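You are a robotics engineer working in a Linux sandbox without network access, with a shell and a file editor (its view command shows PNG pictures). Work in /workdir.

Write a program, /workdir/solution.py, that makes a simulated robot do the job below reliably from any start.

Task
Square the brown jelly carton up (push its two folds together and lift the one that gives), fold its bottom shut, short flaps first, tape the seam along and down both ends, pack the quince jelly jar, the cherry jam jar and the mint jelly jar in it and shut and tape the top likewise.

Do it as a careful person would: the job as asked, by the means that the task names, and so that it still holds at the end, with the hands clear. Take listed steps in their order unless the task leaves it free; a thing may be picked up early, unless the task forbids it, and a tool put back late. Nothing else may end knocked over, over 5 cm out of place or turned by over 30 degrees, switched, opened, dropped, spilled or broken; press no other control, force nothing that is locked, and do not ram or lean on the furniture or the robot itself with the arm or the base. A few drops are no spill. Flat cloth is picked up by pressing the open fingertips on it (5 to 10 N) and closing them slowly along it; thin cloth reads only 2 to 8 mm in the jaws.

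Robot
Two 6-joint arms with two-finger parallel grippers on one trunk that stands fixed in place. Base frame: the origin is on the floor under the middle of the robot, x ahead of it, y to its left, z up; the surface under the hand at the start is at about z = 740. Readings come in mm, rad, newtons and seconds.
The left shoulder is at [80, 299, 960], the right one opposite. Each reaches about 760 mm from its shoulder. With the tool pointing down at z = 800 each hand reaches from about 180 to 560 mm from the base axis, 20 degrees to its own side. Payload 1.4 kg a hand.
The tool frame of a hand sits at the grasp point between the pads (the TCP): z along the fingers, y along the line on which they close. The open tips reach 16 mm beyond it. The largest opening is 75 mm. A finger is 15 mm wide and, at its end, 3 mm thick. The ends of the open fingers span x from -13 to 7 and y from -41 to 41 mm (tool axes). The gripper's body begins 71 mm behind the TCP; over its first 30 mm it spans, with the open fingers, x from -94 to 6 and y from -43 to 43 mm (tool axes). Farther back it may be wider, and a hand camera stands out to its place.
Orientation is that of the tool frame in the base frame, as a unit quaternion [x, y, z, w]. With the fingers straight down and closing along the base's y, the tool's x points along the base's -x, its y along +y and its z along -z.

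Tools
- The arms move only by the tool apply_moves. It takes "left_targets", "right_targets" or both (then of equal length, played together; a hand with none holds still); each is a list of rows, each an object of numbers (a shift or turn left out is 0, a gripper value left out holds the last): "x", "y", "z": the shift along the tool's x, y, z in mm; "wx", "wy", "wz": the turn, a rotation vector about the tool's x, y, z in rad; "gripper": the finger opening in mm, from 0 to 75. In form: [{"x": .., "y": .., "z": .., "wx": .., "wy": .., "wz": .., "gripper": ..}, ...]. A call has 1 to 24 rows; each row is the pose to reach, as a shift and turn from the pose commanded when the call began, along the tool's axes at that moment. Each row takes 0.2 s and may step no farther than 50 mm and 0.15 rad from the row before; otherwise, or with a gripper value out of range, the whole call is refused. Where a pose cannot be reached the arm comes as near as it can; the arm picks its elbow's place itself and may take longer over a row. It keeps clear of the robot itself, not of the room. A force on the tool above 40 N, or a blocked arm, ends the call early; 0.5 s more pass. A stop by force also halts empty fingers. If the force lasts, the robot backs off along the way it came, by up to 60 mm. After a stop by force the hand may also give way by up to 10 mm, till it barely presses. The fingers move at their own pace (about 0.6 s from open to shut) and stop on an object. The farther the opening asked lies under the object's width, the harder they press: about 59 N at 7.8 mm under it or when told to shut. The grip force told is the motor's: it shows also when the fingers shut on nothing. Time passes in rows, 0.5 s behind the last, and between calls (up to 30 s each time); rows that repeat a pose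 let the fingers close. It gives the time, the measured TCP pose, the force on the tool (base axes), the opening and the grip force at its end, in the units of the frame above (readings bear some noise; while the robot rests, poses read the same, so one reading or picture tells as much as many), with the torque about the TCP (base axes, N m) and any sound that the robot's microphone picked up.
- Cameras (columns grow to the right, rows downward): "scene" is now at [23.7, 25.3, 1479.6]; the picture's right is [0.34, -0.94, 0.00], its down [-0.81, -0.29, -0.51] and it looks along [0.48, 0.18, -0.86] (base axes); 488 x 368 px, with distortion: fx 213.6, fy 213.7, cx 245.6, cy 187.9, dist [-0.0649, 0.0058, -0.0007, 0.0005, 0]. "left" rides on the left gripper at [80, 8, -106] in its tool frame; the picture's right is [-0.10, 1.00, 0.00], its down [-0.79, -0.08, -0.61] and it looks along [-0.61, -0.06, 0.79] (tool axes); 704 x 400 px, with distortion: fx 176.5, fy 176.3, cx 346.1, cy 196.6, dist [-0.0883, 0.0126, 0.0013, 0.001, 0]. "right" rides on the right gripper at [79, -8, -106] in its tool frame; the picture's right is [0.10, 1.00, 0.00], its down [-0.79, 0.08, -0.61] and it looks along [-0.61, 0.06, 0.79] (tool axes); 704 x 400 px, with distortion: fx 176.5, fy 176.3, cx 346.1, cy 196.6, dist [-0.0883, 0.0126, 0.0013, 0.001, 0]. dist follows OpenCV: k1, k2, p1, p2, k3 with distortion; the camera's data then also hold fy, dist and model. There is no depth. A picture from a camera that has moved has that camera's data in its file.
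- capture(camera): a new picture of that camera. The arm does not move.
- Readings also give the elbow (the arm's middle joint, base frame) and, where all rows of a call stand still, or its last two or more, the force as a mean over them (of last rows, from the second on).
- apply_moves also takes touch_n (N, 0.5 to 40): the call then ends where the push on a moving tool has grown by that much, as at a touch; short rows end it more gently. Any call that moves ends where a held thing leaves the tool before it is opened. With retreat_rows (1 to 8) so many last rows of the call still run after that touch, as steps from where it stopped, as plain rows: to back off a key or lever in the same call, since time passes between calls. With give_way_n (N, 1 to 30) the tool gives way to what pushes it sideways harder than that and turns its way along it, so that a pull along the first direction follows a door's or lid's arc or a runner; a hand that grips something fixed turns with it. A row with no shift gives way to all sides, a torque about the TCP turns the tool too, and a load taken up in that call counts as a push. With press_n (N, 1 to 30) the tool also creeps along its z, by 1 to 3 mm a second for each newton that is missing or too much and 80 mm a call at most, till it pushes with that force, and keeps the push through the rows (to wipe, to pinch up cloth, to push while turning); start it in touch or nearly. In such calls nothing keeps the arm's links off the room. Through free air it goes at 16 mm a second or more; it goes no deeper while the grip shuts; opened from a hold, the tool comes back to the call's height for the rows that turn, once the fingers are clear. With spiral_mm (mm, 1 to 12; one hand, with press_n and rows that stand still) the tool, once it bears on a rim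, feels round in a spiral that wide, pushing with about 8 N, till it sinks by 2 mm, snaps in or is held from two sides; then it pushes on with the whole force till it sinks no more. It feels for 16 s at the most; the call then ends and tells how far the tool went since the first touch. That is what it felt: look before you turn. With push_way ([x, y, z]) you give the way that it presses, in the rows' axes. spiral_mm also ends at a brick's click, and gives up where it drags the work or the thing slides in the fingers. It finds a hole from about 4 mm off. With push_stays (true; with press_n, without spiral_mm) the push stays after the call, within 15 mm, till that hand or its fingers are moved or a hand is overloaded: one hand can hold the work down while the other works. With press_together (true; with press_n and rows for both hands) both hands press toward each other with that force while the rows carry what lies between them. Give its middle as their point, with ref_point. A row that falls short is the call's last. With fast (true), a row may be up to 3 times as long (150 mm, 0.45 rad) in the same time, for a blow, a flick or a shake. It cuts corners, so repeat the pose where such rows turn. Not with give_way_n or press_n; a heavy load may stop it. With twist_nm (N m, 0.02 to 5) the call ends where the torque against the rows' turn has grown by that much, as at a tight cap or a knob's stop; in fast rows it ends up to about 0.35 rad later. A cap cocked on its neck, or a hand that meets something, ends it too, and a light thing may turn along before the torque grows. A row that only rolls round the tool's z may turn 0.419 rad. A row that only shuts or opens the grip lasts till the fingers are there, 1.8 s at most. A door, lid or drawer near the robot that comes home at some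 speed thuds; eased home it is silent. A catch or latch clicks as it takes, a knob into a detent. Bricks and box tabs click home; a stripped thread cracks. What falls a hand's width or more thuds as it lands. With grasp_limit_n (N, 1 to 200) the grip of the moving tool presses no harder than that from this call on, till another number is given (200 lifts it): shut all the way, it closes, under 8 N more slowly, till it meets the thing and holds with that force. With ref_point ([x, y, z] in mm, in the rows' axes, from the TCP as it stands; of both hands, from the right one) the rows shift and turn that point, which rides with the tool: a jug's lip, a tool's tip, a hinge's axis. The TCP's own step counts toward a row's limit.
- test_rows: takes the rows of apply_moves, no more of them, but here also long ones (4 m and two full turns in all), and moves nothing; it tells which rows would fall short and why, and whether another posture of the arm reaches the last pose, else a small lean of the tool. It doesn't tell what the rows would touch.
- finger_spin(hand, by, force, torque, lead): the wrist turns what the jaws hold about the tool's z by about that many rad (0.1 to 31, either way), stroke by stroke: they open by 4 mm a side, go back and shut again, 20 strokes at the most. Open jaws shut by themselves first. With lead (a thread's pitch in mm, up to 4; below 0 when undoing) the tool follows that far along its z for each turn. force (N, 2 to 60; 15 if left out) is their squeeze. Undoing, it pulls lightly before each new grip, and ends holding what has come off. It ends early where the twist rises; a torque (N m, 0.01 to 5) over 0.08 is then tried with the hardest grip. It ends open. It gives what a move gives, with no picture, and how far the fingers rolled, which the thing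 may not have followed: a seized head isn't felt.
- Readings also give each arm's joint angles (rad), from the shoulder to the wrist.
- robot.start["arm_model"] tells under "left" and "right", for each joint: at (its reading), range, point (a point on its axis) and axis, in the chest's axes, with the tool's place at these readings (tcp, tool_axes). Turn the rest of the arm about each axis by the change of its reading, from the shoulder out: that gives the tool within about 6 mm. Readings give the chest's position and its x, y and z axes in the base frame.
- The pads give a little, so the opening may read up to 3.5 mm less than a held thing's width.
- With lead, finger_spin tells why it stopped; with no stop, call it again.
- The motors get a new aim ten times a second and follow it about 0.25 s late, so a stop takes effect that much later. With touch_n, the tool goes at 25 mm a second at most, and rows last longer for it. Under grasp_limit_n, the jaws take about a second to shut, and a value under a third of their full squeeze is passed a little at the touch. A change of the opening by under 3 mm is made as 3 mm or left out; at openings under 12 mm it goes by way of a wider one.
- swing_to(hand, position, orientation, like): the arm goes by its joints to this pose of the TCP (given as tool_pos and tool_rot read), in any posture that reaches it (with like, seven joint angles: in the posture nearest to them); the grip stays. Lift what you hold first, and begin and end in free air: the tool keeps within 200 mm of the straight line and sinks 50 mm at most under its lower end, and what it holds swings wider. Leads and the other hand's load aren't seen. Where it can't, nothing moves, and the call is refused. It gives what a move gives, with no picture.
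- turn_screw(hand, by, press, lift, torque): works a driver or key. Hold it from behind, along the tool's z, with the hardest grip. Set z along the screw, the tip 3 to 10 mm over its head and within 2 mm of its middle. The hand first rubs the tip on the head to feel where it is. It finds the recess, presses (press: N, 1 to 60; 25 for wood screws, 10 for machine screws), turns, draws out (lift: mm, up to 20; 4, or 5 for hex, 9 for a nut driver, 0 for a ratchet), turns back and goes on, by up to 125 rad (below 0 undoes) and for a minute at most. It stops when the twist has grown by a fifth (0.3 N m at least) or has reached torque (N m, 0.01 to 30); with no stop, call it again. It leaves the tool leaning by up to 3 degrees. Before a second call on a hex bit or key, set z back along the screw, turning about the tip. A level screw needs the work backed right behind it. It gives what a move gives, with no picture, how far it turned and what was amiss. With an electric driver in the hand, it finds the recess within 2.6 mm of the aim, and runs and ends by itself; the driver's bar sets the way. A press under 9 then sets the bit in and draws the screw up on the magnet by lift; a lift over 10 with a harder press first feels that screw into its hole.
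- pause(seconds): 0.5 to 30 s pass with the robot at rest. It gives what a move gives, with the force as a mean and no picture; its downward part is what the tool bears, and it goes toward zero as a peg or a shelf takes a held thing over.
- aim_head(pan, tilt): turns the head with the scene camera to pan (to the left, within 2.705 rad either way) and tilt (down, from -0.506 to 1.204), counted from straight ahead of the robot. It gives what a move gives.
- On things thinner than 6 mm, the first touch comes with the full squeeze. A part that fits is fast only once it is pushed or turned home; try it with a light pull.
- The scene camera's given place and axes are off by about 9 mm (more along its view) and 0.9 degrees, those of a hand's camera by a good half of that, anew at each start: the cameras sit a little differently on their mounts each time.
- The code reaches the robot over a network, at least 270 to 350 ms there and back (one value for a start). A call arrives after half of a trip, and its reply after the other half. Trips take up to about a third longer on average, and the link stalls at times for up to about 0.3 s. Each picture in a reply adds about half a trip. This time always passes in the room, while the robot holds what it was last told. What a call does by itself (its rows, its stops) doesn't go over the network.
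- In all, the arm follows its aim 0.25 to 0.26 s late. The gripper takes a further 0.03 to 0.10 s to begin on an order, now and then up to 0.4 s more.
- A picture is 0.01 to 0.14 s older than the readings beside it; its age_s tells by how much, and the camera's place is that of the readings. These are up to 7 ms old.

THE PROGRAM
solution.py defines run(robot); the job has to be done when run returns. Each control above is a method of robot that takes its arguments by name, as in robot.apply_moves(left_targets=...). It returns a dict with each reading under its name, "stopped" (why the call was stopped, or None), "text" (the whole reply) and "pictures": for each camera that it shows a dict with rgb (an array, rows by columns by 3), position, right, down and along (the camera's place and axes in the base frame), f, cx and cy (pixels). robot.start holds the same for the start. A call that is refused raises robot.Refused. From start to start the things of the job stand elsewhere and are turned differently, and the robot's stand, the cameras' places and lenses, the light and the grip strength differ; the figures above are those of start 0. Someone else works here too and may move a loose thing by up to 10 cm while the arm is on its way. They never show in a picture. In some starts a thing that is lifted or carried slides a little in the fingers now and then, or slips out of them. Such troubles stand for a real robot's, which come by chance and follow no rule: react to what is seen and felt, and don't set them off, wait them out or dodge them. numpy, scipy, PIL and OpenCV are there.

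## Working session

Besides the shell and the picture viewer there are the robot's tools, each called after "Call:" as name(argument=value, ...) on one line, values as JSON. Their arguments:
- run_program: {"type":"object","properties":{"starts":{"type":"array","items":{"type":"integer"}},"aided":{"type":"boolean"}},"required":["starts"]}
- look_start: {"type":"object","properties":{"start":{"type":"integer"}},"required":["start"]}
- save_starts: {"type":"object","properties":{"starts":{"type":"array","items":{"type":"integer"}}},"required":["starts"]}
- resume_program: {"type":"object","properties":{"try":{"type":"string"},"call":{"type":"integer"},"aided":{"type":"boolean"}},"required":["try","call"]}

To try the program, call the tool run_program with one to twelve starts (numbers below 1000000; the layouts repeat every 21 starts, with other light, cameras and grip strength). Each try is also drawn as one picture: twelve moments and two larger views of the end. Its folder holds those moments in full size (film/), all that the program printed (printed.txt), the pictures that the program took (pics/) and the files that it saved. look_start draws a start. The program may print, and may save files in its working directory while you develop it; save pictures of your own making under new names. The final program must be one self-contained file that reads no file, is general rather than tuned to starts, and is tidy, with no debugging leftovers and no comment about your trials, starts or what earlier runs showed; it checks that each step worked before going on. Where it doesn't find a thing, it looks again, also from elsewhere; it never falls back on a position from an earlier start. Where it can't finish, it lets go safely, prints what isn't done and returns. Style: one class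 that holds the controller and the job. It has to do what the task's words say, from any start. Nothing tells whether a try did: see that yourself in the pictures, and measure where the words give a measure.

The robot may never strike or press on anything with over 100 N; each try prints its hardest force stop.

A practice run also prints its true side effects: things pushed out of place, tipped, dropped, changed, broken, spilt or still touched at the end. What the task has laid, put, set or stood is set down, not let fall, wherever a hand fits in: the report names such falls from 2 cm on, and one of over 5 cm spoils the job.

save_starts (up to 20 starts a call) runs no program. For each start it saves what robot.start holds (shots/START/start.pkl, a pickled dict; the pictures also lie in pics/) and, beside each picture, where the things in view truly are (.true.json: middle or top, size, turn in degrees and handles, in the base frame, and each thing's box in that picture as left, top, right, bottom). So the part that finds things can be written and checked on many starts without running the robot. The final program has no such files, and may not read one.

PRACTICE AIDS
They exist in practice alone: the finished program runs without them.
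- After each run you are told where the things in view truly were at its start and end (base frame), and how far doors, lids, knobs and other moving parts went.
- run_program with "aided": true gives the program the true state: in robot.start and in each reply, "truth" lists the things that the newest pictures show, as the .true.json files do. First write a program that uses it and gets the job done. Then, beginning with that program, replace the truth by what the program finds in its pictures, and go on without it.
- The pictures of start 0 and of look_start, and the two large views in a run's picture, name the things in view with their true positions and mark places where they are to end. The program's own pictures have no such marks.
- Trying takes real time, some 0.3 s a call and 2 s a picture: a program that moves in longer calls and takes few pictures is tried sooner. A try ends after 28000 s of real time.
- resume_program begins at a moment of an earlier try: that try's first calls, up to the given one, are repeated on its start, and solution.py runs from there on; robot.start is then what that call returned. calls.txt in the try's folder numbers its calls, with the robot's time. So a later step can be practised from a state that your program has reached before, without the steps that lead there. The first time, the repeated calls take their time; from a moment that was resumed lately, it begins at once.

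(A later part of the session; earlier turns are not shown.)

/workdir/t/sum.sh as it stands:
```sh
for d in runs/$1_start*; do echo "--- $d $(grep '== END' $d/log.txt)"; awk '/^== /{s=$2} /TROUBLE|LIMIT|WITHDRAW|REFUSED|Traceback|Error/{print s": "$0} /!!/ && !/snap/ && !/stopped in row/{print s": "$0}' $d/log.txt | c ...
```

Call:
run_program(starts=[21,27,28,29,35,36,38,39,40,41,45,54], aided=true)

```text
start 21: the program ran to its end; ended at 1159 s after 550 calls; force stops 0; side effects: none; picture: runs/073_start21/film.png
truly, at the start (base frame, mm): brown jelly carton middle [488.0, 136.0, 742.0], turned 8.0 degrees; quince jelly jar middle [372.0, 409.0, 776.0], turned 60.0 degrees; brown jelly carton inside top [494.0, 92.0, 818.0], turned 8.0 degrees; cherry jam jar middle [264.0, 201.0, 776.0], turned 71.0 degrees; mint jelly jar middle [477.0, -93.0, 776.0], turned 130.0 degrees; brown jelly carton left top flap middle [441.0, 215.0, 748.0], turned to 0.0 degrees (shut 90.0, open 0.0); brown jelly carton front top flap middle [475.0, 224.0, 742.0], turned to 0.0 degrees (shut 90.0, open 0.0); brown jelly carton left bottom flap middle [465.0, 47.0, 748.0], turned to 0.0 degrees (shut 90.0, open 0.0); brown jelly carton left wall middle [453.0, 131.0, 748.0], turned to 2.0 degrees (shut 90.0, open 0.0); brown jelly carton front bottom flap middle [500.0, 48.0, 742.0], turned to 0.0 degrees (shut 90.0, open 0.0); brown jelly carton back top flap middle [623.0, 245.0, 751.0], turned to 0.0 degrees (shut 90.0, open 0.0); brown jelly carton back wall middle [636.0, 157.0, 751.0], turned to 178.0 degrees (shut 90.0, open 0.0); blue tape gun middle [539.0, -306.0, 769.0], turned 10.0 degrees; brown jelly carton back bottom flap middle [648.0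, 69.0, 751.0], turned to 0.0 degrees (shut 90.0, open 0.0)
truly, at the end (base frame, mm): brown jelly carton middle [411.0, -57.0, 792.0], turned 147.0 degrees; blue tape gun middle [542.0, -310.0, 769.0], turned 11.0 degrees; brown jelly carton right wall middle [357.0, 70.0, 792.0], turned to 87.4 degrees (shut 90.0, open 0.0); brown jelly carton right top flap middle [389.0, 51.0, 839.0], turned to 90.0 degrees (shut 90.0, open 0.0)
truly, parts that move: brown jelly carton left top flap turns from 90 (shut) to 0 (open) degrees: 0 at the start, 0 to 159.5 on the way, 95.3 at the end; brown jelly carton front top flap turns from 90 (shut) to 0 (open) degrees: 0 at the start, -3.7 to 90.4 on the way, 90.2 at the end; brown jelly carton left bottom flap turns from 90 (shut) to 0 (open) degrees: 0 at the start, 0 to 156.1 on the way, 89.9 at the end; brown jelly carton left wall turns from 90 (shut) to 0 (open) degrees: 2 at the start, 2 to 135 on the way, 87.4 at the end; brown jelly carton front bottom flap turns from 90 (shut) to 0 (open) degrees: 0 at the start, 0 to 90.4 on the way, 90 at the end; brown jelly carton back top flap turns from 90 (shut) to 0 (open) degrees: 0 at the start, -1.2 to 90.3 on the way, 90.3 at the end; brown jelly carton back wall turns from 90 (shut) to 0 (open) degrees: 178 at the start, 45 to 178 on the way, 92.6 at the end; brown jelly carton back bottom flap turns from 90 (shut) to 0 (open) degrees: 0 at the start, 0 to 90.4 on the way, 90 at the end

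start 27: the program ran to its end; ended at 1094 s after 530 calls; force stops 0; side effects: none; picture: runs/073_start27/film.png
truly, at the start (base frame, mm): quince jelly jar middle [517.0, 249.0, 776.0], turned 7.0 degrees; brown jelly carton inside top [435.0, 36.0, 818.0], turned -104.0 degrees; cherry jam jar middle [635.0, -6.0, 776.0], turned -33.0 degrees; mint jelly jar middle [336.0, -267.0, 776.0], turned -78.0 degrees; brown jelly carton back bottom flap middle [356.0, -99.0, 751.0], turned to 0.0 degrees (shut 90.0, open 0.0); brown jelly carton left bottom flap middle [404.0, 80.0, 748.0], turned to 0.0 degrees (shut 90.0, open 0.0); brown jelly carton front bottom flap middle [392.0, 46.0, 742.0], turned to 0.0 degrees (shut 90.0, open 0.0); brown jelly carton back wall middle [442.0, -121.0, 751.0], turned to 178.0 degrees (shut 90.0, open 0.0); brown jelly carton left wall middle [487.0, 59.0, 748.0], turned to 2.0 degrees (shut 90.0, open 0.0); brown jelly carton back top flap middle [528.0, -142.0, 751.0], turned to 0.0 degrees (shut 90.0, open 0.0); brown jelly carton left top flap middle [569.0, 38.0, 748.0], turned to 0.0 degrees (shut 90.0, open 0.0)
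truly, at the end (base frame, mm): brown jelly carton middle [420.0, -55.0, 792.0], turned 147.0 degrees; blue tape gun middle [533.0, -408.0, 769.0], turned 10.0 degrees; brown jelly carton right wall middle [365.0, 72.0, 792.0], turned to 87.4 degrees (shut 90.0, open 0.0); brown jelly carton right top flap middle [398.0, 53.0, 839.0], turned to 90.0 degrees (shut 90.0, open 0.0)
truly, parts that move: brown jelly carton back bottom flap turns from 90 (shut) to 0 (open) degrees: 0 at the start, 0 to 90.4 on the way, 90 at the end; brown jelly carton left bottom flap turns from 90 (shut) to 0 (open) degrees: 0 at the start, 0 to 155.8 on the way, 89.8 at the end; brown jelly carton front bottom flap turns from 90 (shut) to 0 (open) degrees: 0 at the start, 0 to 90.4 on the way, 90 at the end; brown jelly carton back wall turns from 90 (shut) to 0 (open) degrees: 178 at the start, 45 to 178 on the way, 92.6 at the end; brown jelly carton left wall turns from 90 (shut) to 0 (open) degrees: 2 at the start, 2 to 135 on the way, 87.4 at the end; brown jelly carton back top flap turns from 90 (shut) to 0 (open) degrees: 0 at the start, -1.3 to 90.3 on the way, 90.3 at the end; brown jelly carton left top flap turns from 90 (shut) to 0 (open) degrees: 0 at the start, 0 to 159.3 on the way, 95.2 at the end; brown jelly carton front top flap turns from 90 (shut) to 0 (open) degrees: 0 at the start, -3.2 to 90.4 on the way, 90.2 at the end

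start 28: the program ran to its end; ended at 767 s after 418 calls; force stops 0; side effects: none; picture: runs/073_start28/film.png
truly, at the start (base frame, mm): brown jelly carton middle [468.0, 25.0, 742.0], turned -58.0 degrees; quince jelly jar middle [488.0, 300.0, 776.0], turned 70.0 degrees; brown jelly carton inside top [430.0, 1.0, 818.0], turned -58.0 degrees; cherry jam jar middle [666.0, 246.0, 776.0], turned 106.0 degrees; mint jelly jar middle [383.0, -269.0, 776.0], turned 15.0 degrees; brown jelly carton left bottom flap middle [378.0, 10.0, 748.0], turned to 0.0 degrees (shut 90.0, open 0.0); brown jelly carton front bottom flap middle [393.0, -22.0, 742.0], turned to 0.0 degrees (shut 90.0, open 0.0); brown jelly carton left wall middle [450.0, 55.0, 748.0], turned to 2.0 degrees (shut 90.0, open 0.0); brown jelly carton back bottom flap middle [472.0, -149.0, 751.0], turned to 0.0 degrees (shut 90.0, open 0.0); brown jelly carton back wall middle [547.0, -103.0, 751.0], turned to 178.0 degrees (shut 90.0, open 0.0); brown jelly carton left top flap middle [522.0, 99.0, 748.0], turned to 0.0 degrees (shut 90.0, open 0.0); brown jelly carton front top flap middle [544.0, 71.0, 742.0], turned to 0.0 degrees (shut 90.0, open 0.0); brown jelly carton back top flap middle [623.0, -56.0, 751.0], turned to 0.0 degrees (shut 90.0, open 0.0)
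truly, at the end (base frame, mm): quince jelly jar middle [328.0, 539.0, 776.0], turned 70.0 degrees; brown jelly carton inside top [463.0, -147.0, 818.0], turned 93.0 degrees; cherry jam jar middle [666.0, 246.0, 776.0], turned 106.0 degrees; mint jelly jar middle [244.0, -544.0, 776.0], turned -44.0 degrees; brown jelly carton left top flap middle [336.0, -190.0, 748.0], turned to 0.2 degrees (shut 90.0, open 0.0); blue tape gun middle [535.0, -401.0, 769.0], turned 9.0 degrees; brown jelly carton left wall middle [421.0, -185.0, 748.0], turned to 2.0 degrees (shut 90.0, open 0.0); brown jelly carton front top flap middle [330.0, -155.0, 742.0], turned to 0.1 degrees (shut 90.0, open 0.0); brown jelly carton left bottom flap middle [505.0, -180.0, 748.0], turned to 0.3 degrees (shut 90.0, open 0.0); brown jelly carton front bottom flap middle [507.0, -145.0, 742.0], turned to 0.0 degrees (shut 90.0, open 0.0)
truly, parts that move: brown jelly carton left bottom flap turns from 90 (shut) to 0 (open) degrees: 0 at the start, 0 to 0.4 on the way, 0.3 at the end; brown jelly carton front bottom flap turns from 90 (shut) to 0 (open) degrees: 0 at the start, 0 to 0.1 on the way, 0 at the end; brown jelly carton left wall turns from 90 (shut) to 0 (open) degrees: 2 at the start, 2 to 2 on the way, 2 at the end; brown jelly carton back bottom flap turns from 90 (shut) to 0 (open) degrees: 0 at the start, 0 to 0.6 on the way, 0.5 at the end; brown jelly carton back wall turns from 90 (shut) to 0 (open) degrees: 178 at the start, 178 to 178 on the way, 178 at the end; brown jelly carton left top flap turns from 90 (shut) to 0 (open) degrees: 0 at the start, 0 to 0.4 on the way, 0.2 at the end; brown jelly carton front top flap turns from 90 (shut) to 0 (open) degrees: 0 at the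 start, 0 to 0.1 on the way, 0.1 at the end; brown jelly carton back top flap turns from 90 (shut) to 0 (open) degrees: 0 at the start, 0 to 0.6 on the way, 0.5 at the end
Not done: square the carton up (the carton stays flat); turn it bottom up; fold the bottom's short flaps; shut and tape the bottom; turn the carton upright; pack the quince jar; pack the cherry jar; pack the mint jar; fold the top's short flaps; shut and tape the top

start 29: the program ran to its end; ended at 1242 s after 623 calls; force stops 0; side effects: none; picture: runs/073_start29/film.png
truly, at the start (base frame, mm): quince jelly jar middle [499.0, 202.0, 776.0], turned 34.0 degrees; brown jelly carton inside top [414.0, -8.0, 818.0], turned -112.0 degrees; cherry jam jar middle [639.0, 112.0, 776.0], turned 85.0 degrees; mint jelly jar middle [588.0, -303.0, 776.0], turned -22.0 degrees; brown jelly carton back bottom flap middle [318.0, -131.0, 751.0], turned to 0.0 degrees (shut 90.0, open 0.0); brown jelly carton back wall middle [401.0, -164.0, 751.0], turned to 178.0 degrees (shut 90.0, open 0.0); brown jelly carton back top flap middle [483.0, -196.0, 751.0], turned to 0.0 degrees (shut 90.0, open 0.0); brown jelly carton front bottom flap middle [373.0, 8.0, 742.0], turned to 0.0 degrees (shut 90.0, open 0.0); brown jelly carton left bottom flap middle [390.0, 40.0, 748.0], turned to 0.0 degrees (shut 90.0, open 0.0); brown jelly carton left wall middle [469.0, 9.0, 748.0], turned to 2.0 degrees (shut 90.0, open 0.0); brown jelly carton front top flap middle [538.0, -57.0, 742.0], turned to 0.0 degrees (shut 90.0, open 0.0); brown jelly carton left top flap middle [548.0, -23.0, 748.0], turned to 0.0 degrees (shut 90.0, open 0.0)
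truly, at the end (base frame, mm): brown jelly carton middle [415.0, -61.0, 792.0], turned 147.0 degrees; blue tape gun middle [533.0, -503.0, 769.0], turned 10.0 degrees; brown jelly carton right wall middle [362.0, 67.0, 792.0], turned to 87.4 degrees (shut 90.0, open 0.0); brown jelly carton right top flap middle [394.0, 47.0, 839.0], turned to 90.0 degrees (shut 90.0, open 0.0)
truly, parts that move: brown jelly carton back bottom flap turns from 90 (shut) to 0 (open) degrees: 0 at the start, 0 to 90.4 on the way, 90 at the end; brown jelly carton back wall turns from 90 (shut) to 0 (open) degrees: 178 at the start, 45 to 178 on the way, 92.6 at the end; brown jelly carton back top flap turns from 90 (shut) to 0 (open) degrees: 0 at the start, -1.1 to 90.3 on the way, 90.3 at the end; brown jelly carton front bottom flap turns from 90 (shut) to 0 (open) degrees: 0 at the start, 0 to 90.4 on the way, 90 at the end; brown jelly carton left bottom flap turns from 90 (shut) to 0 (open) degrees: 0 at the start, 0 to 155.2 on the way, 89.7 at the end; brown jelly carton left wall turns from 90 (shut) to 0 (open) degrees: 2 at the start, 2 to 135 on the way, 87.4 at the end; brown jelly carton front top flap turns from 90 (shut) to 0 (open) degrees: 0 at the start, -4.2 to 90.4 on the way, 90.2 at the end; brown jelly carton left top flap turns from 90 (shut) to 0 (open) degrees: 0 at the start, 0 to 159.7 on the way, 95.5 at the end

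start 35: the program ran to its end; ended at 1154 s after 568 calls; force stops 0; side effects: none; picture: runs/073_start35/film.png
truly, at the start (base frame, mm): quince jelly jar middle [594.0, 201.0, 776.0], turned -83.0 degrees; brown jelly carton inside top [410.0, 52.0, 818.0], turned -179.0 degrees; cherry jam jar middle [392.0, 242.0, 776.0], turned 131.0 degrees; mint jelly jar middle [393.0, -243.0, 776.0], turned -53.0 degrees; brown jelly carton back top flap middle [261.0, -83.0, 751.0], turned to 0.0 degrees (shut 90.0, open 0.0); brown jelly carton back wall middle [260.0, 6.0, 751.0], turned to 178.0 degrees (shut 90.0, open 0.0); brown jelly carton front top flap middle [411.0, -82.0, 742.0], turned to 0.0 degrees (shut 90.0, open 0.0); brown jelly carton back bottom flap middle [259.0, 94.0, 751.0], turned to 0.0 degrees (shut 90.0, open 0.0); brown jelly carton right bottom flap middle [224.0, 90.0, 744.0], turned to -0.0 degrees (shut 90.0, open 0.0); brown jelly carton left top flap middle [446.0, -77.0, 748.0], turned to 0.0 degrees (shut 90.0, open 0.0); brown jelly carton left wall middle [445.0, 8.0, 748.0], turned to 2.0 degrees (shut 90.0, open 0.0); brown jelly carton front bottom flap middle [409.0, 96.0, 742.0], turned to 0.0 degrees (shut 90.0, open 0.0); brown jelly carton left bottom flap middle [444.0, 93.0, 748.0], turned to 0.0 degrees (shut 90.0, open 0.0)
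truly, at the end (base frame, mm): brown jelly carton middle [419.0, -58.0, 792.0], turned 147.0 degrees; blue tape gun middle [533.0, -404.0, 769.0], turned 11.0 degrees; brown jelly carton right wall middle [364.0, 69.0, 792.0], turned to 87.4 degrees (shut 90.0, open 0.0); brown jelly carton right top flap middle [397.0, 50.0, 839.0], turned to 90.0 degrees (shut 90.0, open 0.0)
truly, parts that move: brown jelly carton back top flap turns from 90 (shut) to 0 (open) degrees: 0 at the start, -0.7 to 90.3 on the way, 90.3 at the end; brown jelly carton back wall turns from 90 (shut) to 0 (open) degrees: 178 at the start, 45 to 178 on the way, 92.6 at the end; brown jelly carton front top flap turns from 90 (shut) to 0 (open) degrees: 0 at the start, -3.3 to 90.4 on the way, 90.3 at the end; brown jelly carton back bottom flap turns from 90 (shut) to 0 (open) degrees: 0 at the start, 0 to 90.4 on the way, 90 at the end; brown jelly carton right bottom flap turns from 90 (shut) to 0 (open) degrees: -0 at the start, -0 to 155.5 on the way, 89.7 at the end; brown jelly carton left top flap turns from 90 (shut) to 0 (open) degrees: 0 at the start, 0 to 159.3 on the way, 95.2 at the end; brown jelly carton left wall turns from 90 (shut) to 0 (open) degrees: 2 at the start, 2 to 135 on the way, 87.4 at the end; brown jelly carton front bottom flap turns from 90 (shut) to 0 (open) degrees: 0 at the start, 0 to 90.4 on the way, 90 at the end

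start 36: the program ran to its end; ended at 1192 s after 592 calls; force stops 0; side effects: none; picture: runs/073_start36/film.png
truly, at the start (base frame, mm): brown jelly carton middle [501.0, -155.0, 742.0], turned -96.0 degrees; quince jelly jar middle [607.0, 189.0, 776.0], turned -35.0 degrees; brown jelly carton inside top [457.0, -151.0, 818.0], turned -96.0 degrees; cherry jam jar middle [512.0, 142.0, 776.0], turned 31.0 degrees; mint jelly jar middle [268.0, -332.0, 776.0], turned -16.0 degrees; brown jelly carton front bottom flap middle [413.0, -146.0, 742.0], turned to 0.0 degrees (shut 90.0, open 0.0); brown jelly carton left bottom flap middle [420.0, -112.0, 748.0], turned to 0.0 degrees (shut 90.0, open 0.0); brown jelly carton back bottom flap middle [397.0, -295.0, 751.0], turned to 0.0 degrees (shut 90.0, open 0.0); brown jelly carton left wall middle [505.0, -120.0, 748.0], turned to 2.0 degrees (shut 90.0, open 0.0); brown jelly carton back wall middle [486.0, -304.0, 751.0], turned to 178.0 degrees (shut 90.0, open 0.0); brown jelly carton left top flap middle [589.0, -129.0, 748.0], turned to 0.0 degrees (shut 90.0, open 0.0); brown jelly carton back top flap middle [574.0, -314.0, 751.0], turned to 0.0 degrees (shut 90.0, open 0.0)
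truly, at the end (base frame, mm): brown jelly carton middle [412.0, -58.0, 792.0], turned 148.0 degrees; blue tape gun middle [587.0, -504.0, 769.0], turned 10.0 degrees; brown jelly carton right wall middle [355.0, 69.0, 792.0], turned to 87.4 degrees (shut 90.0, open 0.0); brown jelly carton right top flap middle [388.0, 50.0, 839.0], turned to 90.0 degrees (shut 90.0, open 0.0)
truly, parts that move: brown jelly carton front bottom flap turns from 90 (shut) to 0 (open) degrees: 0 at the start, 0 to 90.4 on the way, 90 at the end; brown jelly carton left bottom flap turns from 90 (shut) to 0 (open) degrees: 0 at the start, 0 to 154.7 on the way, 89.7 at the end; brown jelly carton back bottom flap turns from 90 (shut) to 0 (open) degrees: 0 at the start, 0 to 90.4 on the way, 90 at the end; brown jelly carton left wall turns from 90 (shut) to 0 (open) degrees: 2 at the start, 2 to 135 on the way, 87.4 at the end; brown jelly carton back wall turns from 90 (shut) to 0 (open) degrees: 178 at the start, 45 to 178 on the way, 92.6 at the end; brown jelly carton left top flap turns from 90 (shut) to 0 (open) degrees: 0 at the start, 0 to 160.1 on the way, 95.8 at the end; brown jelly carton back top flap turns from 90 (shut) to 0 (open) degrees: 0 at the start, -0.9 to 90.3 on the way, 90.3 at the end; brown jelly carton front top flap turns from 90 (shut) to 0 (open) degrees: 0 at the start, -3.3 to 90.5 on the way, 90.2 at the end

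start 38: the program ran to its end; ended at 1098 s after 532 calls; force stops 0; side effects: none; picture: runs/073_start38/film.png
truly, at the start (base frame, mm): quince jelly jar middle [378.0, 227.0, 776.0], turned -114.0 degrees; brown jelly carton inside top [477.0, 42.0, 818.0], turned -94.0 degrees; cherry jam jar middle [695.0, 165.0, 776.0], turned 164.0 degrees; mint jelly jar middle [485.0, -277.0, 776.0], turned -120.0 degrees; brown jelly carton back bottom flap middle [422.0, -105.0, 751.0], turned to 0.0 degrees (shut 90.0, open 0.0); brown jelly carton left bottom flap middle [440.0, 80.0, 748.0], turned to 0.0 degrees (shut 90.0, open 0.0); brown jelly carton front bottom flap middle [433.0, 45.0, 742.0], turned to 0.0 degrees (shut 90.0, open 0.0); brown jelly carton back wall middle [511.0, -111.0, 751.0], turned to 178.0 degrees (shut 90.0, open 0.0); brown jelly carton left wall middle [524.0, 73.0, 748.0], turned to 2.0 degrees (shut 90.0, open 0.0); brown jelly carton back top flap middle [599.0, -118.0, 751.0], turned to 0.0 degrees (shut 90.0, open 0.0); brown jelly carton left top flap middle [609.0, 67.0, 748.0], turned to 0.0 degrees (shut 90.0, open 0.0); brown jelly carton front top flap middle [610.0, 32.0, 742.0], turned to 0.0 degrees (shut 90.0, open 0.0)
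truly, at the end (base frame, mm): brown jelly carton middle [414.0, -66.0, 792.0], turned 146.0 degrees; blue tape gun middle [529.0, -406.0, 769.0], turned 10.0 degrees; brown jelly carton right wall middle [361.0, 62.0, 792.0], turned to 87.4 degrees (shut 90.0, open 0.0); brown jelly carton right top flap middle [393.0, 42.0, 839.0], turned to 90.0 degrees (shut 90.0, open 0.0)
truly, parts that move: brown jelly carton back bottom flap turns from 90 (shut) to 0 (open) degrees: 0 at the start, 0 to 90.4 on the way, 90 at the end; brown jelly carton left bottom flap turns from 90 (shut) to 0 (open) degrees: 0 at the start, 0 to 154 on the way, 89.7 at the end; brown jelly carton front bottom flap turns from 90 (shut) to 0 (open) degrees: 0 at the start, 0 to 90.4 on the way, 90 at the end; brown jelly carton back wall turns from 90 (shut) to 0 (open) degrees: 178 at the start, 45 to 178 on the way, 92.6 at the end; brown jelly carton left wall turns from 90 (shut) to 0 (open) degrees: 2 at the start, 2 to 135 on the way, 87.4 at the end; brown jelly carton back top flap turns from 90 (shut) to 0 (open) degrees: 0 at the start, -1 to 90.3 on the way, 90.3 at the end; brown jelly carton left top flap turns from 90 (shut) to 0 (open) degrees: 0 at the start, 0 to 159.2 on the way, 95.2 at the end; brown jelly carton front top flap turns from 90 (shut) to 0 (open) degrees: 0 at the start, -5.5 to 90.4 on the way, 90.2 at the end

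start 39: the program ran to its end; ended at 295 s after 176 calls; force stops 0; side effects: none; picture: runs/073_start39/film.png
truly, at the start (base frame, mm): brown jelly carton middle [450.0, -38.0, 742.0], turned -75.0 degrees; quince jelly jar middle [640.0, 177.0, 776.0], turned -172.0 degrees; brown jelly carton inside top [407.0, -49.0, 818.0], turned -75.0 degrees; cherry jam jar middle [465.0, 223.0, 776.0], turned 2.0 degrees; mint jelly jar middle [316.0, -172.0, 776.0], turned 143.0 degrees; brown jelly carton front bottom flap middle [364.0, -60.0, 742.0], turned to 0.0 degrees (shut 90.0, open 0.0); brown jelly carton left bottom flap middle [359.0, -25.0, 748.0], turned to 0.0 degrees (shut 90.0, open 0.0); brown jelly carton back bottom flap middle [402.0, -205.0, 751.0], turned to 0.0 degrees (shut 90.0, open 0.0); brown jelly carton left wall middle [441.0, -4.0, 748.0], turned to 2.0 degrees (shut 90.0, open 0.0); brown jelly carton back wall middle [488.0, -183.0, 751.0], turned to 178.0 degrees (shut 90.0, open 0.0); brown jelly carton left top flap middle [524.0, 17.0, 748.0], turned to 0.0 degrees (shut 90.0, open 0.0); brown jelly carton front top flap middle [536.0, -16.0, 742.0], turned to 0.0 degrees (shut 90.0, open 0.0); brown jelly carton back top flap middle [574.0, -161.0, 751.0], turned to 0.0 degrees (shut 90.0, open 0.0)
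truly, at the end (base frame, mm): brown jelly carton middle [450.0, -38.0, 742.0], turned -75.0 degrees; quince jelly jar middle [347.0, 114.0, 767.0], turned 149.0 degrees; brown jelly carton inside top [407.0, -49.0, 819.0], turned -75.0 degrees; cherry jam jar middle [358.0, 501.0, 776.0], turned 9.0 degrees; mint jelly jar middle [240.0, -499.0, 776.0], turned 68.0 degrees; brown jelly carton back bottom flap middle [402.0, -205.0, 751.0], turned to 0.0 degrees (shut 90.0, open 0.0); blue tape gun middle [539.0, -506.0, 769.0], turned 10.0 degrees; brown jelly carton back wall middle [488.0, -183.0, 751.0], turned to 178.0 degrees (shut 90.0, open 0.0)
truly, parts that move: brown jelly carton front bottom flap turns from 90 (shut) to 0 (open) degrees: 0 at the start, -0.2 to 0 on the way, -0.2 at the end; brown jelly carton left bottom flap turns from 90 (shut) to 0 (open) degrees: 0 at the start, 0 to 0.5 on the way, 0.5 at the end; brown jelly carton back bottom flap turns from 90 (shut) to 0 (open) degrees: 0 at the start, 0 to 0 on the way, 0 at the end; brown jelly carton left wall turns from 90 (shut) to 0 (open) degrees: 2 at the start, 2 to 2 on the way, 2 at the end; brown jelly carton back wall turns from 90 (shut) to 0 (open) degrees: 178 at the start, 178 to 178 on the way, 178 at the end; brown jelly carton left top flap turns from 90 (shut) to 0 (open) degrees: 0 at the start, 0 to 0 on the way, 0 at the end; brown jelly carton front top flap turns from 90 (shut) to 0 (open) degrees: 0 at the start, 0 to 0 on the way, 0 at the end; brown jelly carton back top flap turns from 90 (shut) to 0 (open) degrees: 0 at the start, 0 to 0 on the way, 0 at the end
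Not done: make room (the jar is not where it was); lay the tape gun ready; calibrate there; square the carton up; turn it bottom up; fold the bottom's short flaps; shut and tape the bottom; turn the carton upright; pack the quince jar; pack the cherry jar; pack the mint jar; fold the top's short flaps; shut and tape the top

start 40: the program ran to its end; ended at 1156 s after 557 calls; force stops 0; side effects: none; picture: runs/073_start40/film.png
truly, at the start (base frame, mm): quince jelly jar middle [526.0, 181.0, 776.0], turned 167.0 degrees; brown jelly carton inside top [506.0, -40.0, 818.0], turned -117.0 degrees; cherry jam jar middle [671.0, 142.0, 776.0], turned 76.0 degrees; mint jelly jar middle [293.0, -161.0, 776.0], turned -175.0 degrees; brown jelly carton back bottom flap middle [399.0, -154.0, 751.0], turned to 0.0 degrees (shut 90.0, open 0.0); brown jelly carton right bottom flap middle [386.0, -187.0, 744.0], turned to -0.0 degrees (shut 90.0, open 0.0); brown jelly carton front bottom flap middle [467.0, -20.0, 742.0], turned to 0.0 degrees (shut 90.0, open 0.0); brown jelly carton back wall middle [478.0, -194.0, 751.0], turned to 178.0 degrees (shut 90.0, open 0.0); brown jelly carton left bottom flap middle [486.0, 9.0, 748.0], turned to 0.0 degrees (shut 90.0, open 0.0); brown jelly carton left wall middle [562.0, -29.0, 748.0], turned to 2.0 degrees (shut 90.0, open 0.0); brown jelly carton back top flap middle [557.0, -235.0, 751.0], turned to 0.0 degrees (shut 90.0, open 0.0)
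truly, at the end (base frame, mm): brown jelly carton middle [407.0, -65.0, 792.0], turned 146.0 degrees; blue tape gun middle [584.0, -455.0, 769.0], turned 11.0 degrees; brown jelly carton right wall middle [354.0, 63.0, 792.0], turned to 87.4 degrees (shut 90.0, open 0.0); brown jelly carton right top flap middle [386.0, 43.0, 839.0], turned to 90.0 degrees (shut 90.0, open 0.0)
truly, parts that move: brown jelly carton back bottom flap turns from 90 (shut) to 0 (open) degrees: 0 at the start, 0 to 90.4 on the way, 90 at the end; brown jelly carton right bottom flap turns from 90 (shut) to 0 (open) degrees: -0 at the start, -0 to 154.8 on the way, 89.7 at the end; brown jelly carton front bottom flap turns from 90 (shut) to 0 (open) degrees: 0 at the start, 0 to 90.4 on the way, 90 at the end; brown jelly carton back wall turns from 90 (shut) to 0 (open) degrees: 178 at the start, 45 to 178 on the way, 92.6 at the end; brown jelly carton left bottom flap turns from 90 (shut) to 0 (open) degrees: 0 at the start, 0 to 155.4 on the way, 89.7 at the end; brown jelly carton left wall turns from 90 (shut) to 0 (open) degrees: 2 at the start, 2 to 135 on the way, 87.4 at the end; brown jelly carton back top flap turns from 90 (shut) to 0 (open) degrees: 0 at the start, -1.2 to 90.3 on the way, 90.3 at the end; brown jelly carton left top flap turns from 90 (shut) to 0 (open) degrees: 0 at the start, 0 to 159.8 on the way, 95.5 at the end

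start 41: the program ran to its end; ended at 694 s after 385 calls; force stops 0; side effects: quince jelly jar was let fall 3 cm into its place; picture: runs/073_start41/film.png
truly, at the start (base frame, mm): quince jelly jar middle [413.0, 246.0, 776.0], turned 89.0 degrees; brown jelly carton inside top [442.0, 114.0, 818.0], turned -139.0 degrees; cherry jam jar middle [569.0, 252.0, 776.0], turned 93.0 degrees; mint jelly jar middle [303.0, -209.0, 776.0], turned 171.0 degrees; brown jelly carton back wall middle [359.0, -18.0, 751.0], turned to 178.0 degrees (shut 90.0, open 0.0); brown jelly carton back bottom flap middle [300.0, 48.0, 751.0], turned to 0.0 degrees (shut 90.0, open 0.0); brown jelly carton front bottom flap middle [413.0, 147.0, 742.0], turned to 0.0 degrees (shut 90.0, open 0.0); brown jelly carton left bottom flap middle [442.0, 167.0, 748.0], turned to 0.0 degrees (shut 90.0, open 0.0); brown jelly carton back top flap middle [417.0, -85.0, 751.0], turned to 0.0 degrees (shut 90.0, open 0.0); brown jelly carton left wall middle [498.0, 104.0, 748.0], turned to 2.0 degrees (shut 90.0, open 0.0); brown jelly carton left top flap middle [554.0, 40.0, 748.0], turned to 0.0 degrees (shut 90.0, open 0.0)
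truly, at the end (base frame, mm): quince jelly jar middle [413.0, 364.0, 767.0], turned -170.0 degrees; brown jelly carton inside top [442.0, 114.0, 818.0], turned -139.0 degrees; cherry jam jar middle [569.0, 252.0, 776.0], turned 93.0 degrees; mint jelly jar middle [224.0, -523.0, 776.0], turned 113.0 degrees; blue tape gun middle [539.0, -406.0, 769.0], turned 10.0 degrees; brown jelly carton left bottom flap middle [442.0, 167.0, 748.0], turned to 0.0 degrees (shut 90.0, open 0.0); brown jelly carton front bottom flap middle [413.0, 147.0, 742.0], turned to 0.0 degrees (shut 90.0, open 0.0); brown jelly carton right top flap middle [388.0, -105.0, 744.0], turned to -0.0 degrees (shut 90.0, open 0.0)
truly, parts that move: brown jelly carton back wall turns from 90 (shut) to 0 (open) degrees: 178 at the start, 178 to 178 on the way, 178 at the end; brown jelly carton back bottom flap turns from 90 (shut) to 0 (open) degrees: 0 at the start, 0 to 0 on the way, 0 at the end; brown jelly carton front bottom flap turns from 90 (shut) to 0 (open) degrees: 0 at the start, 0 to 0 on the way, 0 at the end; brown jelly carton left bottom flap turns from 90 (shut) to 0 (open) degrees: 0 at the start, 0 to 0 on the way, 0 at the end; brown jelly carton back top flap turns from 90 (shut) to 0 (open) degrees: 0 at the start, 0 to 0 on the way, 0 at the end; brown jelly carton left wall turns from 90 (shut) to 0 (open) degrees: 2 at the start, 2 to 2 on the way, 2 at the end; brown jelly carton left top flap turns from 90 (shut) to 0 (open) degrees: 0 at the start, 0 to 0 on the way, 0 at the end; brown jelly carton front top flap turns from 90 (shut) to 0 (open) degrees: 0 at the start, 0 to 0 on the way, 0 at the end
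Not done: make room (a jar is not to be seen); lay the tape gun ready; calibrate there; square the carton up; turn it bottom up; fold the bottom's short flaps; shut and tape the bottom; turn the carton upright; pack the quince jar; pack the cherry jar; pack the mint jar; fold the top's short flaps; shut and tape the top

start 45: the program ran to its end; ended at 288 s after 161 calls; force stops 0; side effects: none; picture: runs/073_start45/film.png
truly, at the start (base frame, mm): quince jelly jar middle [329.0, -117.0, 776.0], turned -61.0 degrees; brown jelly carton inside top [461.0, -137.0, 818.0], turned -83.0 degrees; cherry jam jar middle [556.0, 61.0, 776.0], turned -54.0 degrees; mint jelly jar middle [435.0, -468.0, 776.0], turned -85.0 degrees; brown jelly carton back bottom flap middle [436.0, -292.0, 751.0], turned to 0.0 degrees (shut 90.0, open 0.0); brown jelly carton front bottom flap middle [417.0, -143.0, 742.0], turned to 0.0 degrees (shut 90.0, open 0.0); brown jelly carton left bottom flap middle [416.0, -108.0, 748.0], turned to 0.0 degrees (shut 90.0, open 0.0); brown jelly carton back wall middle [524.0, -280.0, 751.0], turned to 178.0 degrees (shut 90.0, open 0.0); brown jelly carton left wall middle [501.0, -97.0, 748.0], turned to 2.0 degrees (shut 90.0, open 0.0); brown jelly carton back top flap middle [612.0, -269.0, 751.0], turned to 0.0 degrees (shut 90.0, open 0.0); brown jelly carton left top flap middle [585.0, -86.0, 748.0], turned to 0.0 degrees (shut 90.0, open 0.0)
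truly, at the end (base frame, mm): brown jelly carton middle [505.0, -131.0, 742.0], turned -83.0 degrees; quince jelly jar middle [329.0, -117.0, 776.0], turned -61.0 degrees; brown jelly carton inside top [461.0, -137.0, 818.0], turned -83.0 degrees; cherry jam jar middle [556.0, 61.0, 776.0], turned -54.0 degrees; mint jelly jar middle [435.0, -468.0, 776.0], turned -85.0 degrees; brown jelly carton back bottom flap middle [436.0, -292.0, 751.0], turned to 0.0 degrees (shut 90.0, open 0.0); brown jelly carton back wall middle [524.0, -280.0, 751.0], turned to 178.0 degrees (shut 90.0, open 0.0); blue tape gun middle [539.0, -606.0, 769.0], turned 10.0 degrees; brown jelly carton front bottom flap middle [417.0, -143.0, 742.0], turned to 0.0 degrees (shut 90.0, open 0.0); brown jelly carton left bottom flap middle [416.0, -108.0, 748.0], turned to 0.0 degrees (shut 90.0, open 0.0); brown jelly carton back top flap middle [612.0, -269.0, 751.0], turned to 0.0 degrees (shut 90.0, open 0.0)
truly, parts that move: brown jelly carton back bottom flap turns from 90 (shut) to 0 (open) degrees: 0 at the start, 0 to 0 on the way, 0 at the end; brown jelly carton front bottom flap turns from 90 (shut) to 0 (open) degrees: 0 at the start, 0 to 0 on the way, 0 at the end; brown jelly carton left bottom flap turns from 90 (shut) to 0 (open) degrees: 0 at the start, 0 to 0 on the way, 0 at the end; brown jelly carton back wall turns from 90 (shut) to 0 (open) degrees: 178 at the start, 178 to 178 on the way, 178 at the end; brown jelly carton left wall turns from 90 (shut) to 0 (open) degrees: 2 at the start, 2 to 2 on the way, 2 at the end; brown jelly carton back top flap turns from 90 (shut) to 0 (open) degrees: 0 at the start, 0 to 0 on the way, 0 at the end; brown jelly carton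 left top flap turns from 90 (shut) to 0 (open) degrees: 0 at the start, 0 to 0 on the way, 0 at the end; brown jelly carton front top flap turns from 90 (shut) to 0 (open) degrees: 0 at the start, 0 to 0 on the way, 0 at the end
Not done: make room (the jar is not where it was); lay the tape gun ready; calibrate there; square the carton up; turn it bottom up; fold the bottom's short flaps; shut and tape the bottom; turn the carton upright; pack the quince jar; pack the cherry jar; pack the mint jar; fold the top's short flaps; shut and tape the top

start 54: the program ran to its end; ended at 1164 s after 581 calls; force stops 0; side effects: none; picture: runs/073_start54/film.png
truly, at the start (base frame, mm): quince jelly jar middle [760.0, 237.0, 776.0], turned -120.0 degrees; brown jelly carton inside top [537.0, 10.0, 818.0], turned 163.0 degrees; cherry jam jar middle [544.0, 261.0, 776.0], turned -121.0 degrees; mint jelly jar middle [490.0, -302.0, 776.0], turned 164.0 degrees; brown jelly carton back top flap middle [355.0, -74.0, 751.0], turned to 0.0 degrees (shut 90.0, open 0.0); brown jelly carton back wall middle [380.0, 11.0, 751.0], turned to 178.0 degrees (shut 90.0, open 0.0); brown jelly carton front top flap middle [498.0, -117.0, 742.0], turned to 0.0 degrees (shut 90.0, open 0.0); brown jelly carton left top flap middle [533.0, -124.0, 748.0], turned to 0.0 degrees (shut 90.0, open 0.0); brown jelly carton back bottom flap middle [406.0, 96.0, 751.0], turned to 0.0 degrees (shut 90.0, open 0.0); brown jelly carton left wall middle [557.0, -43.0, 748.0], turned to 2.0 degrees (shut 90.0, open 0.0); brown jelly carton front bottom flap middle [550.0, 53.0, 742.0], turned to 0.0 degrees (shut 90.0, open 0.0); brown jelly carton left bottom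 flap middle [582.0, 39.0, 748.0], turned to 0.0 degrees (shut 90.0, open 0.0)
truly, at the end (base frame, mm): brown jelly carton middle [415.0, -63.0, 792.0], turned 147.0 degrees; blue tape gun middle [586.0, -458.0, 769.0], turned 11.0 degrees; brown jelly carton right wall middle [361.0, 65.0, 792.0], turned to 87.4 degrees (shut 90.0, open 0.0); brown jelly carton right top flap middle [394.0, 45.0, 839.0], turned to 90.0 degrees (shut 90.0, open 0.0)
truly, parts that move: brown jelly carton back top flap turns from 90 (shut) to 0 (open) degrees: 0 at the start, -0.7 to 90.3 on the way, 90.3 at the end; brown jelly carton back wall turns from 90 (shut) to 0 (open) degrees: 178 at the start, 45 to 178 on the way, 92.6 at the end; brown jelly carton front top flap turns from 90 (shut) to 0 (open) degrees: 0 at the start, -3.7 to 90.4 on the way, 90.3 at the end; brown jelly carton left top flap turns from 90 (shut) to 0 (open) degrees: 0 at the start, 0 to 159.4 on the way, 95.3 at the end; brown jelly carton back bottom flap turns from 90 (shut) to 0 (open) degrees: 0 at the start, 0 to 90.4 on the way, 90 at the end; brown jelly carton left wall turns from 90 (shut) to 0 (open) degrees: 2 at the start, 2 to 135 on the way, 87.4 at the end; brown jelly carton front bottom flap turns from 90 (shut) to 0 (open) degrees: 0 at the start, 0 to 90.4 on the way, 90 at the end; brown jelly carton left bottom flap turns from 90 (shut) to 0 (open) degrees: 0 at the start, 0 to 156.9 on the way, 90.4 at the end
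```

```bash
cd /workdir; bash t/sum.sh 073 150 5
```

```text
--- runs/073_start21 == END call 550 t=1158
    flaps [96. 96.] flaps [80. 84.] hub_shift [ 2.8 -0.6 -0.2] taped 1.0 taped 1.0 taped 1.0 flaps [60. 96.] flaps [86. 86.] hub_shift [ 3.1 -0.6 0.4] taped 1.0 taped 1.0 taped 1.0
--- runs/073_start27 == END call 530 t=1093
    flaps [108. 94.] flaps [92. 88.] hub_shift [-0.3 1.1 1.5] taped 1.0 taped 1.0 taped 1.0 flaps [62. 94.] flaps [88. 84.] hub_shift [0.6 1.4 2.3] taped 1.0 taped 1.0 taped 1.0
--- runs/073_start28 == END call 418 t=766
7: TROUBLE #240 the carton stays flat ['square_up:1524', 'pop_open:1997', 'pop_open:1504']
7: TROUBLE #288 the carton springs back ['square_up:1543']
7: TROUBLE #321 the carton stays flat ['square_up:1524', 'pop_open:1997', 'pop_open:1504']
7: TROUBLE #359 the carton stays flat ['square_up:1524', 'pop_open:1997', 'pop_open:1504']
7: TROUBLE #397 the carton stays flat ['square_up:1524', 'pop_open:1997', 'pop_open:1504']
   
--- runs/073_start29 == END call 623 t=1241
4: TROUBLE #76 stopped in row 5 (left hand): the held thing left the tool; the commanded pose is now the measured one ['slide:1423', 'take_stock:1271'
12: TROUBLE #363 stopped in row 3 (left hand): the held thing left the tool; the commanded pose is now the measured one ['pack:1376', 'take_jar:1302',
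14: TROUBLE #443 the grip missed ['pack:1376', 'take_jar:1302', 'pick:2009', 'pick:1014']
14: TROUBLE #460 stopped in row 5 (right hand): the held thing left the tool; the commanded pose is now the measured one ['pack:1379', 'travel:992', '
    flaps [ 94. 106.] flaps [80. 86.] hub_shift [ 0.5 0.3 -1. ] taped 1.0 taped 1.0 taped 1.0 flaps [60. 92.] flaps [88. 84.] hub_shift [-0.5 -0.1 -2.2] taped 1.0 taped 1.0 taped 1.0
--- runs/073_start35 == END call 568 t=1154
12: TROUBLE #366 the grip missed ['pack:1376', 'take_jar:1302', 'pick:2009', 'pick:1014']
    flaps [94. 94.] flaps [82. 86.] hub_shift [ 2.8 -0.8 0. ] taped 1.0 taped 1.0 taped 1.0 flaps [60. 94.] flaps [86. 80.] hub_shift [ 1.7 -0.2 -0.8] taped 1.0 taped 1.0 taped 1.0
--- runs/073_start36 == END call 592 t=1192
1: TROUBLE #30 the views of the carton disagree ['calibrate:1187']
    flaps [94. 98.] flaps [82. 90.] hub_shift [ 2. 0.1 -0.2] taped 1.0 taped 1.0 taped 1.0 flaps [60. 92.] flaps [86. 84.] hub_shift [2.5 0.8 0.7] taped 1.0 taped 1.0 taped 1.0
--- runs/073_start38 == END call 532 t=1098
    flaps [94. 84.] flaps [86. 86.] hub_shift [ 0.5 0.2 -0.4] taped 1.0 taped 1.0 taped 1.0 flaps [60. 94.] flaps [84. 78.] hub_shift [0.3 0.5 0.2] taped 1.0 taped 1.0 taped 1.0
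--- runs/073_start39 == END call 176 t=294
4: TROUBLE #118 stopped in row 5 (left hand): the held thing left the tool; the commanded pose is now the measured one ['slide:1423', 'take_stock:1271
4: TROUBLE #146 the jar is not where it was ['slide:1423', 'take_stock:1271', 'clear_jars:1350', 'shift_jar:1318', 'take_jar:1301']
4: TROUBLE #155 the jar is not where it was ['slide:1423', 'take_stock:1271', 'clear_jars:1350', 'shift_jar:1318', 'take_jar:1301']
4: TROUBLE #164 the jar is not where it was ['slide:1423', 'take_stock:1271', 'clear_jars:1350', 'shift_jar:1318', 'take_jar:1301']
4: TROUBLE #173 the jar is not where it was ['slide:1423', 'take_stock:1271', 'clear_jars:1350', 'shift_jar:1318', 'take_jar:1301']
   
--- runs/073_start40 == END call 557 t=1155
12: TROUBLE #347 the grip missed ['pack:1376', 'take_jar:1302', 'pick:2009', 'pick:1014']
    flaps [92. 96.] flaps [84. 88.] hub_shift [1.4 0.9 1.3] taped 1.0 taped 1.0 taped 1.0 flaps [60. 94.] flaps [ 88. 100.] hub_shift [2.6 1.1 4.7] taped 1.0 taped 1.0 taped 1.0
--- runs/073_start41 == END call 385 t=694
4: TROUBLE #73 the jar is not where it was ['slide:1423', 'take_stock:1271', 'clear_jars:1350', 'shift_jar:1318', 'take_jar:1301']
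4: TROUBLE #103 stopped in row 4 (left hand): the held thing left the tool; the commanded pose is now the measured one ['slide:1423', 'take_stock:1271
4: TROUBLE #196 a jar is not to be seen ['slide:1423', 'take_stock:1269', 'find_jars:2004', 'find_jars:1245']
4: TROUBLE #279 a jar is not to be seen ['slide:1423', 'take_stock:1269', 'find_jars:2004', 'find_jars:1245']
4: TROUBLE #382 a jar is not to be seen ['slide:1423', 'take_stock:1269', 'find_jars:2004', 'find_jars:1245']
   
--- runs/073_start45 == END call 161 t=288
4: TROUBLE #85 the jar is not where it was ['slide:1423', 'take_stock:1271', 'clear_jars:1350', 'shift_jar:1318', 'take_jar:1301']
4: TROUBLE #100 the jar is not where it was ['slide:1423', 'take_stock:1271', 'clear_jars:1350', 'shift_jar:1318', 'take_jar:1301']
4: TROUBLE #115 the jar is not where it was ['slide:1423', 'take_stock:1271', 'clear_jars:1350', 'shift_jar:1318', 'take_jar:1301']
4: TROUBLE #135 the jar is not where it was ['slide:1423', 'take_stock:1271', 'clear_jars:1350', 'shift_jar:1318', 'take_jar:1301']
4: TROUBLE #150 the jar is not where it was ['slide:1423', 'take_stock:1271', 'clear_jars:1350', 'shift_jar:1318', 'take_jar:1301']
   
--- runs/073_start54 == END call 581 t=1163
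4: TROUBLE #108 stopped in row 5 (left hand): the held thing left the tool; the commanded pose is now the measured one ['slide:1423', 'take_stock:1271
    flaps [96. 94.] flaps [84. 88.] hub_shift [2.3 0.8 0.7] taped 1.0 taped 1.0 taped 1.0 flaps [60. 94.] flaps [88. 84.] hub_shift [1.2 0.9 3. ] taped 1.0 taped 1.0 taped 1.0
```

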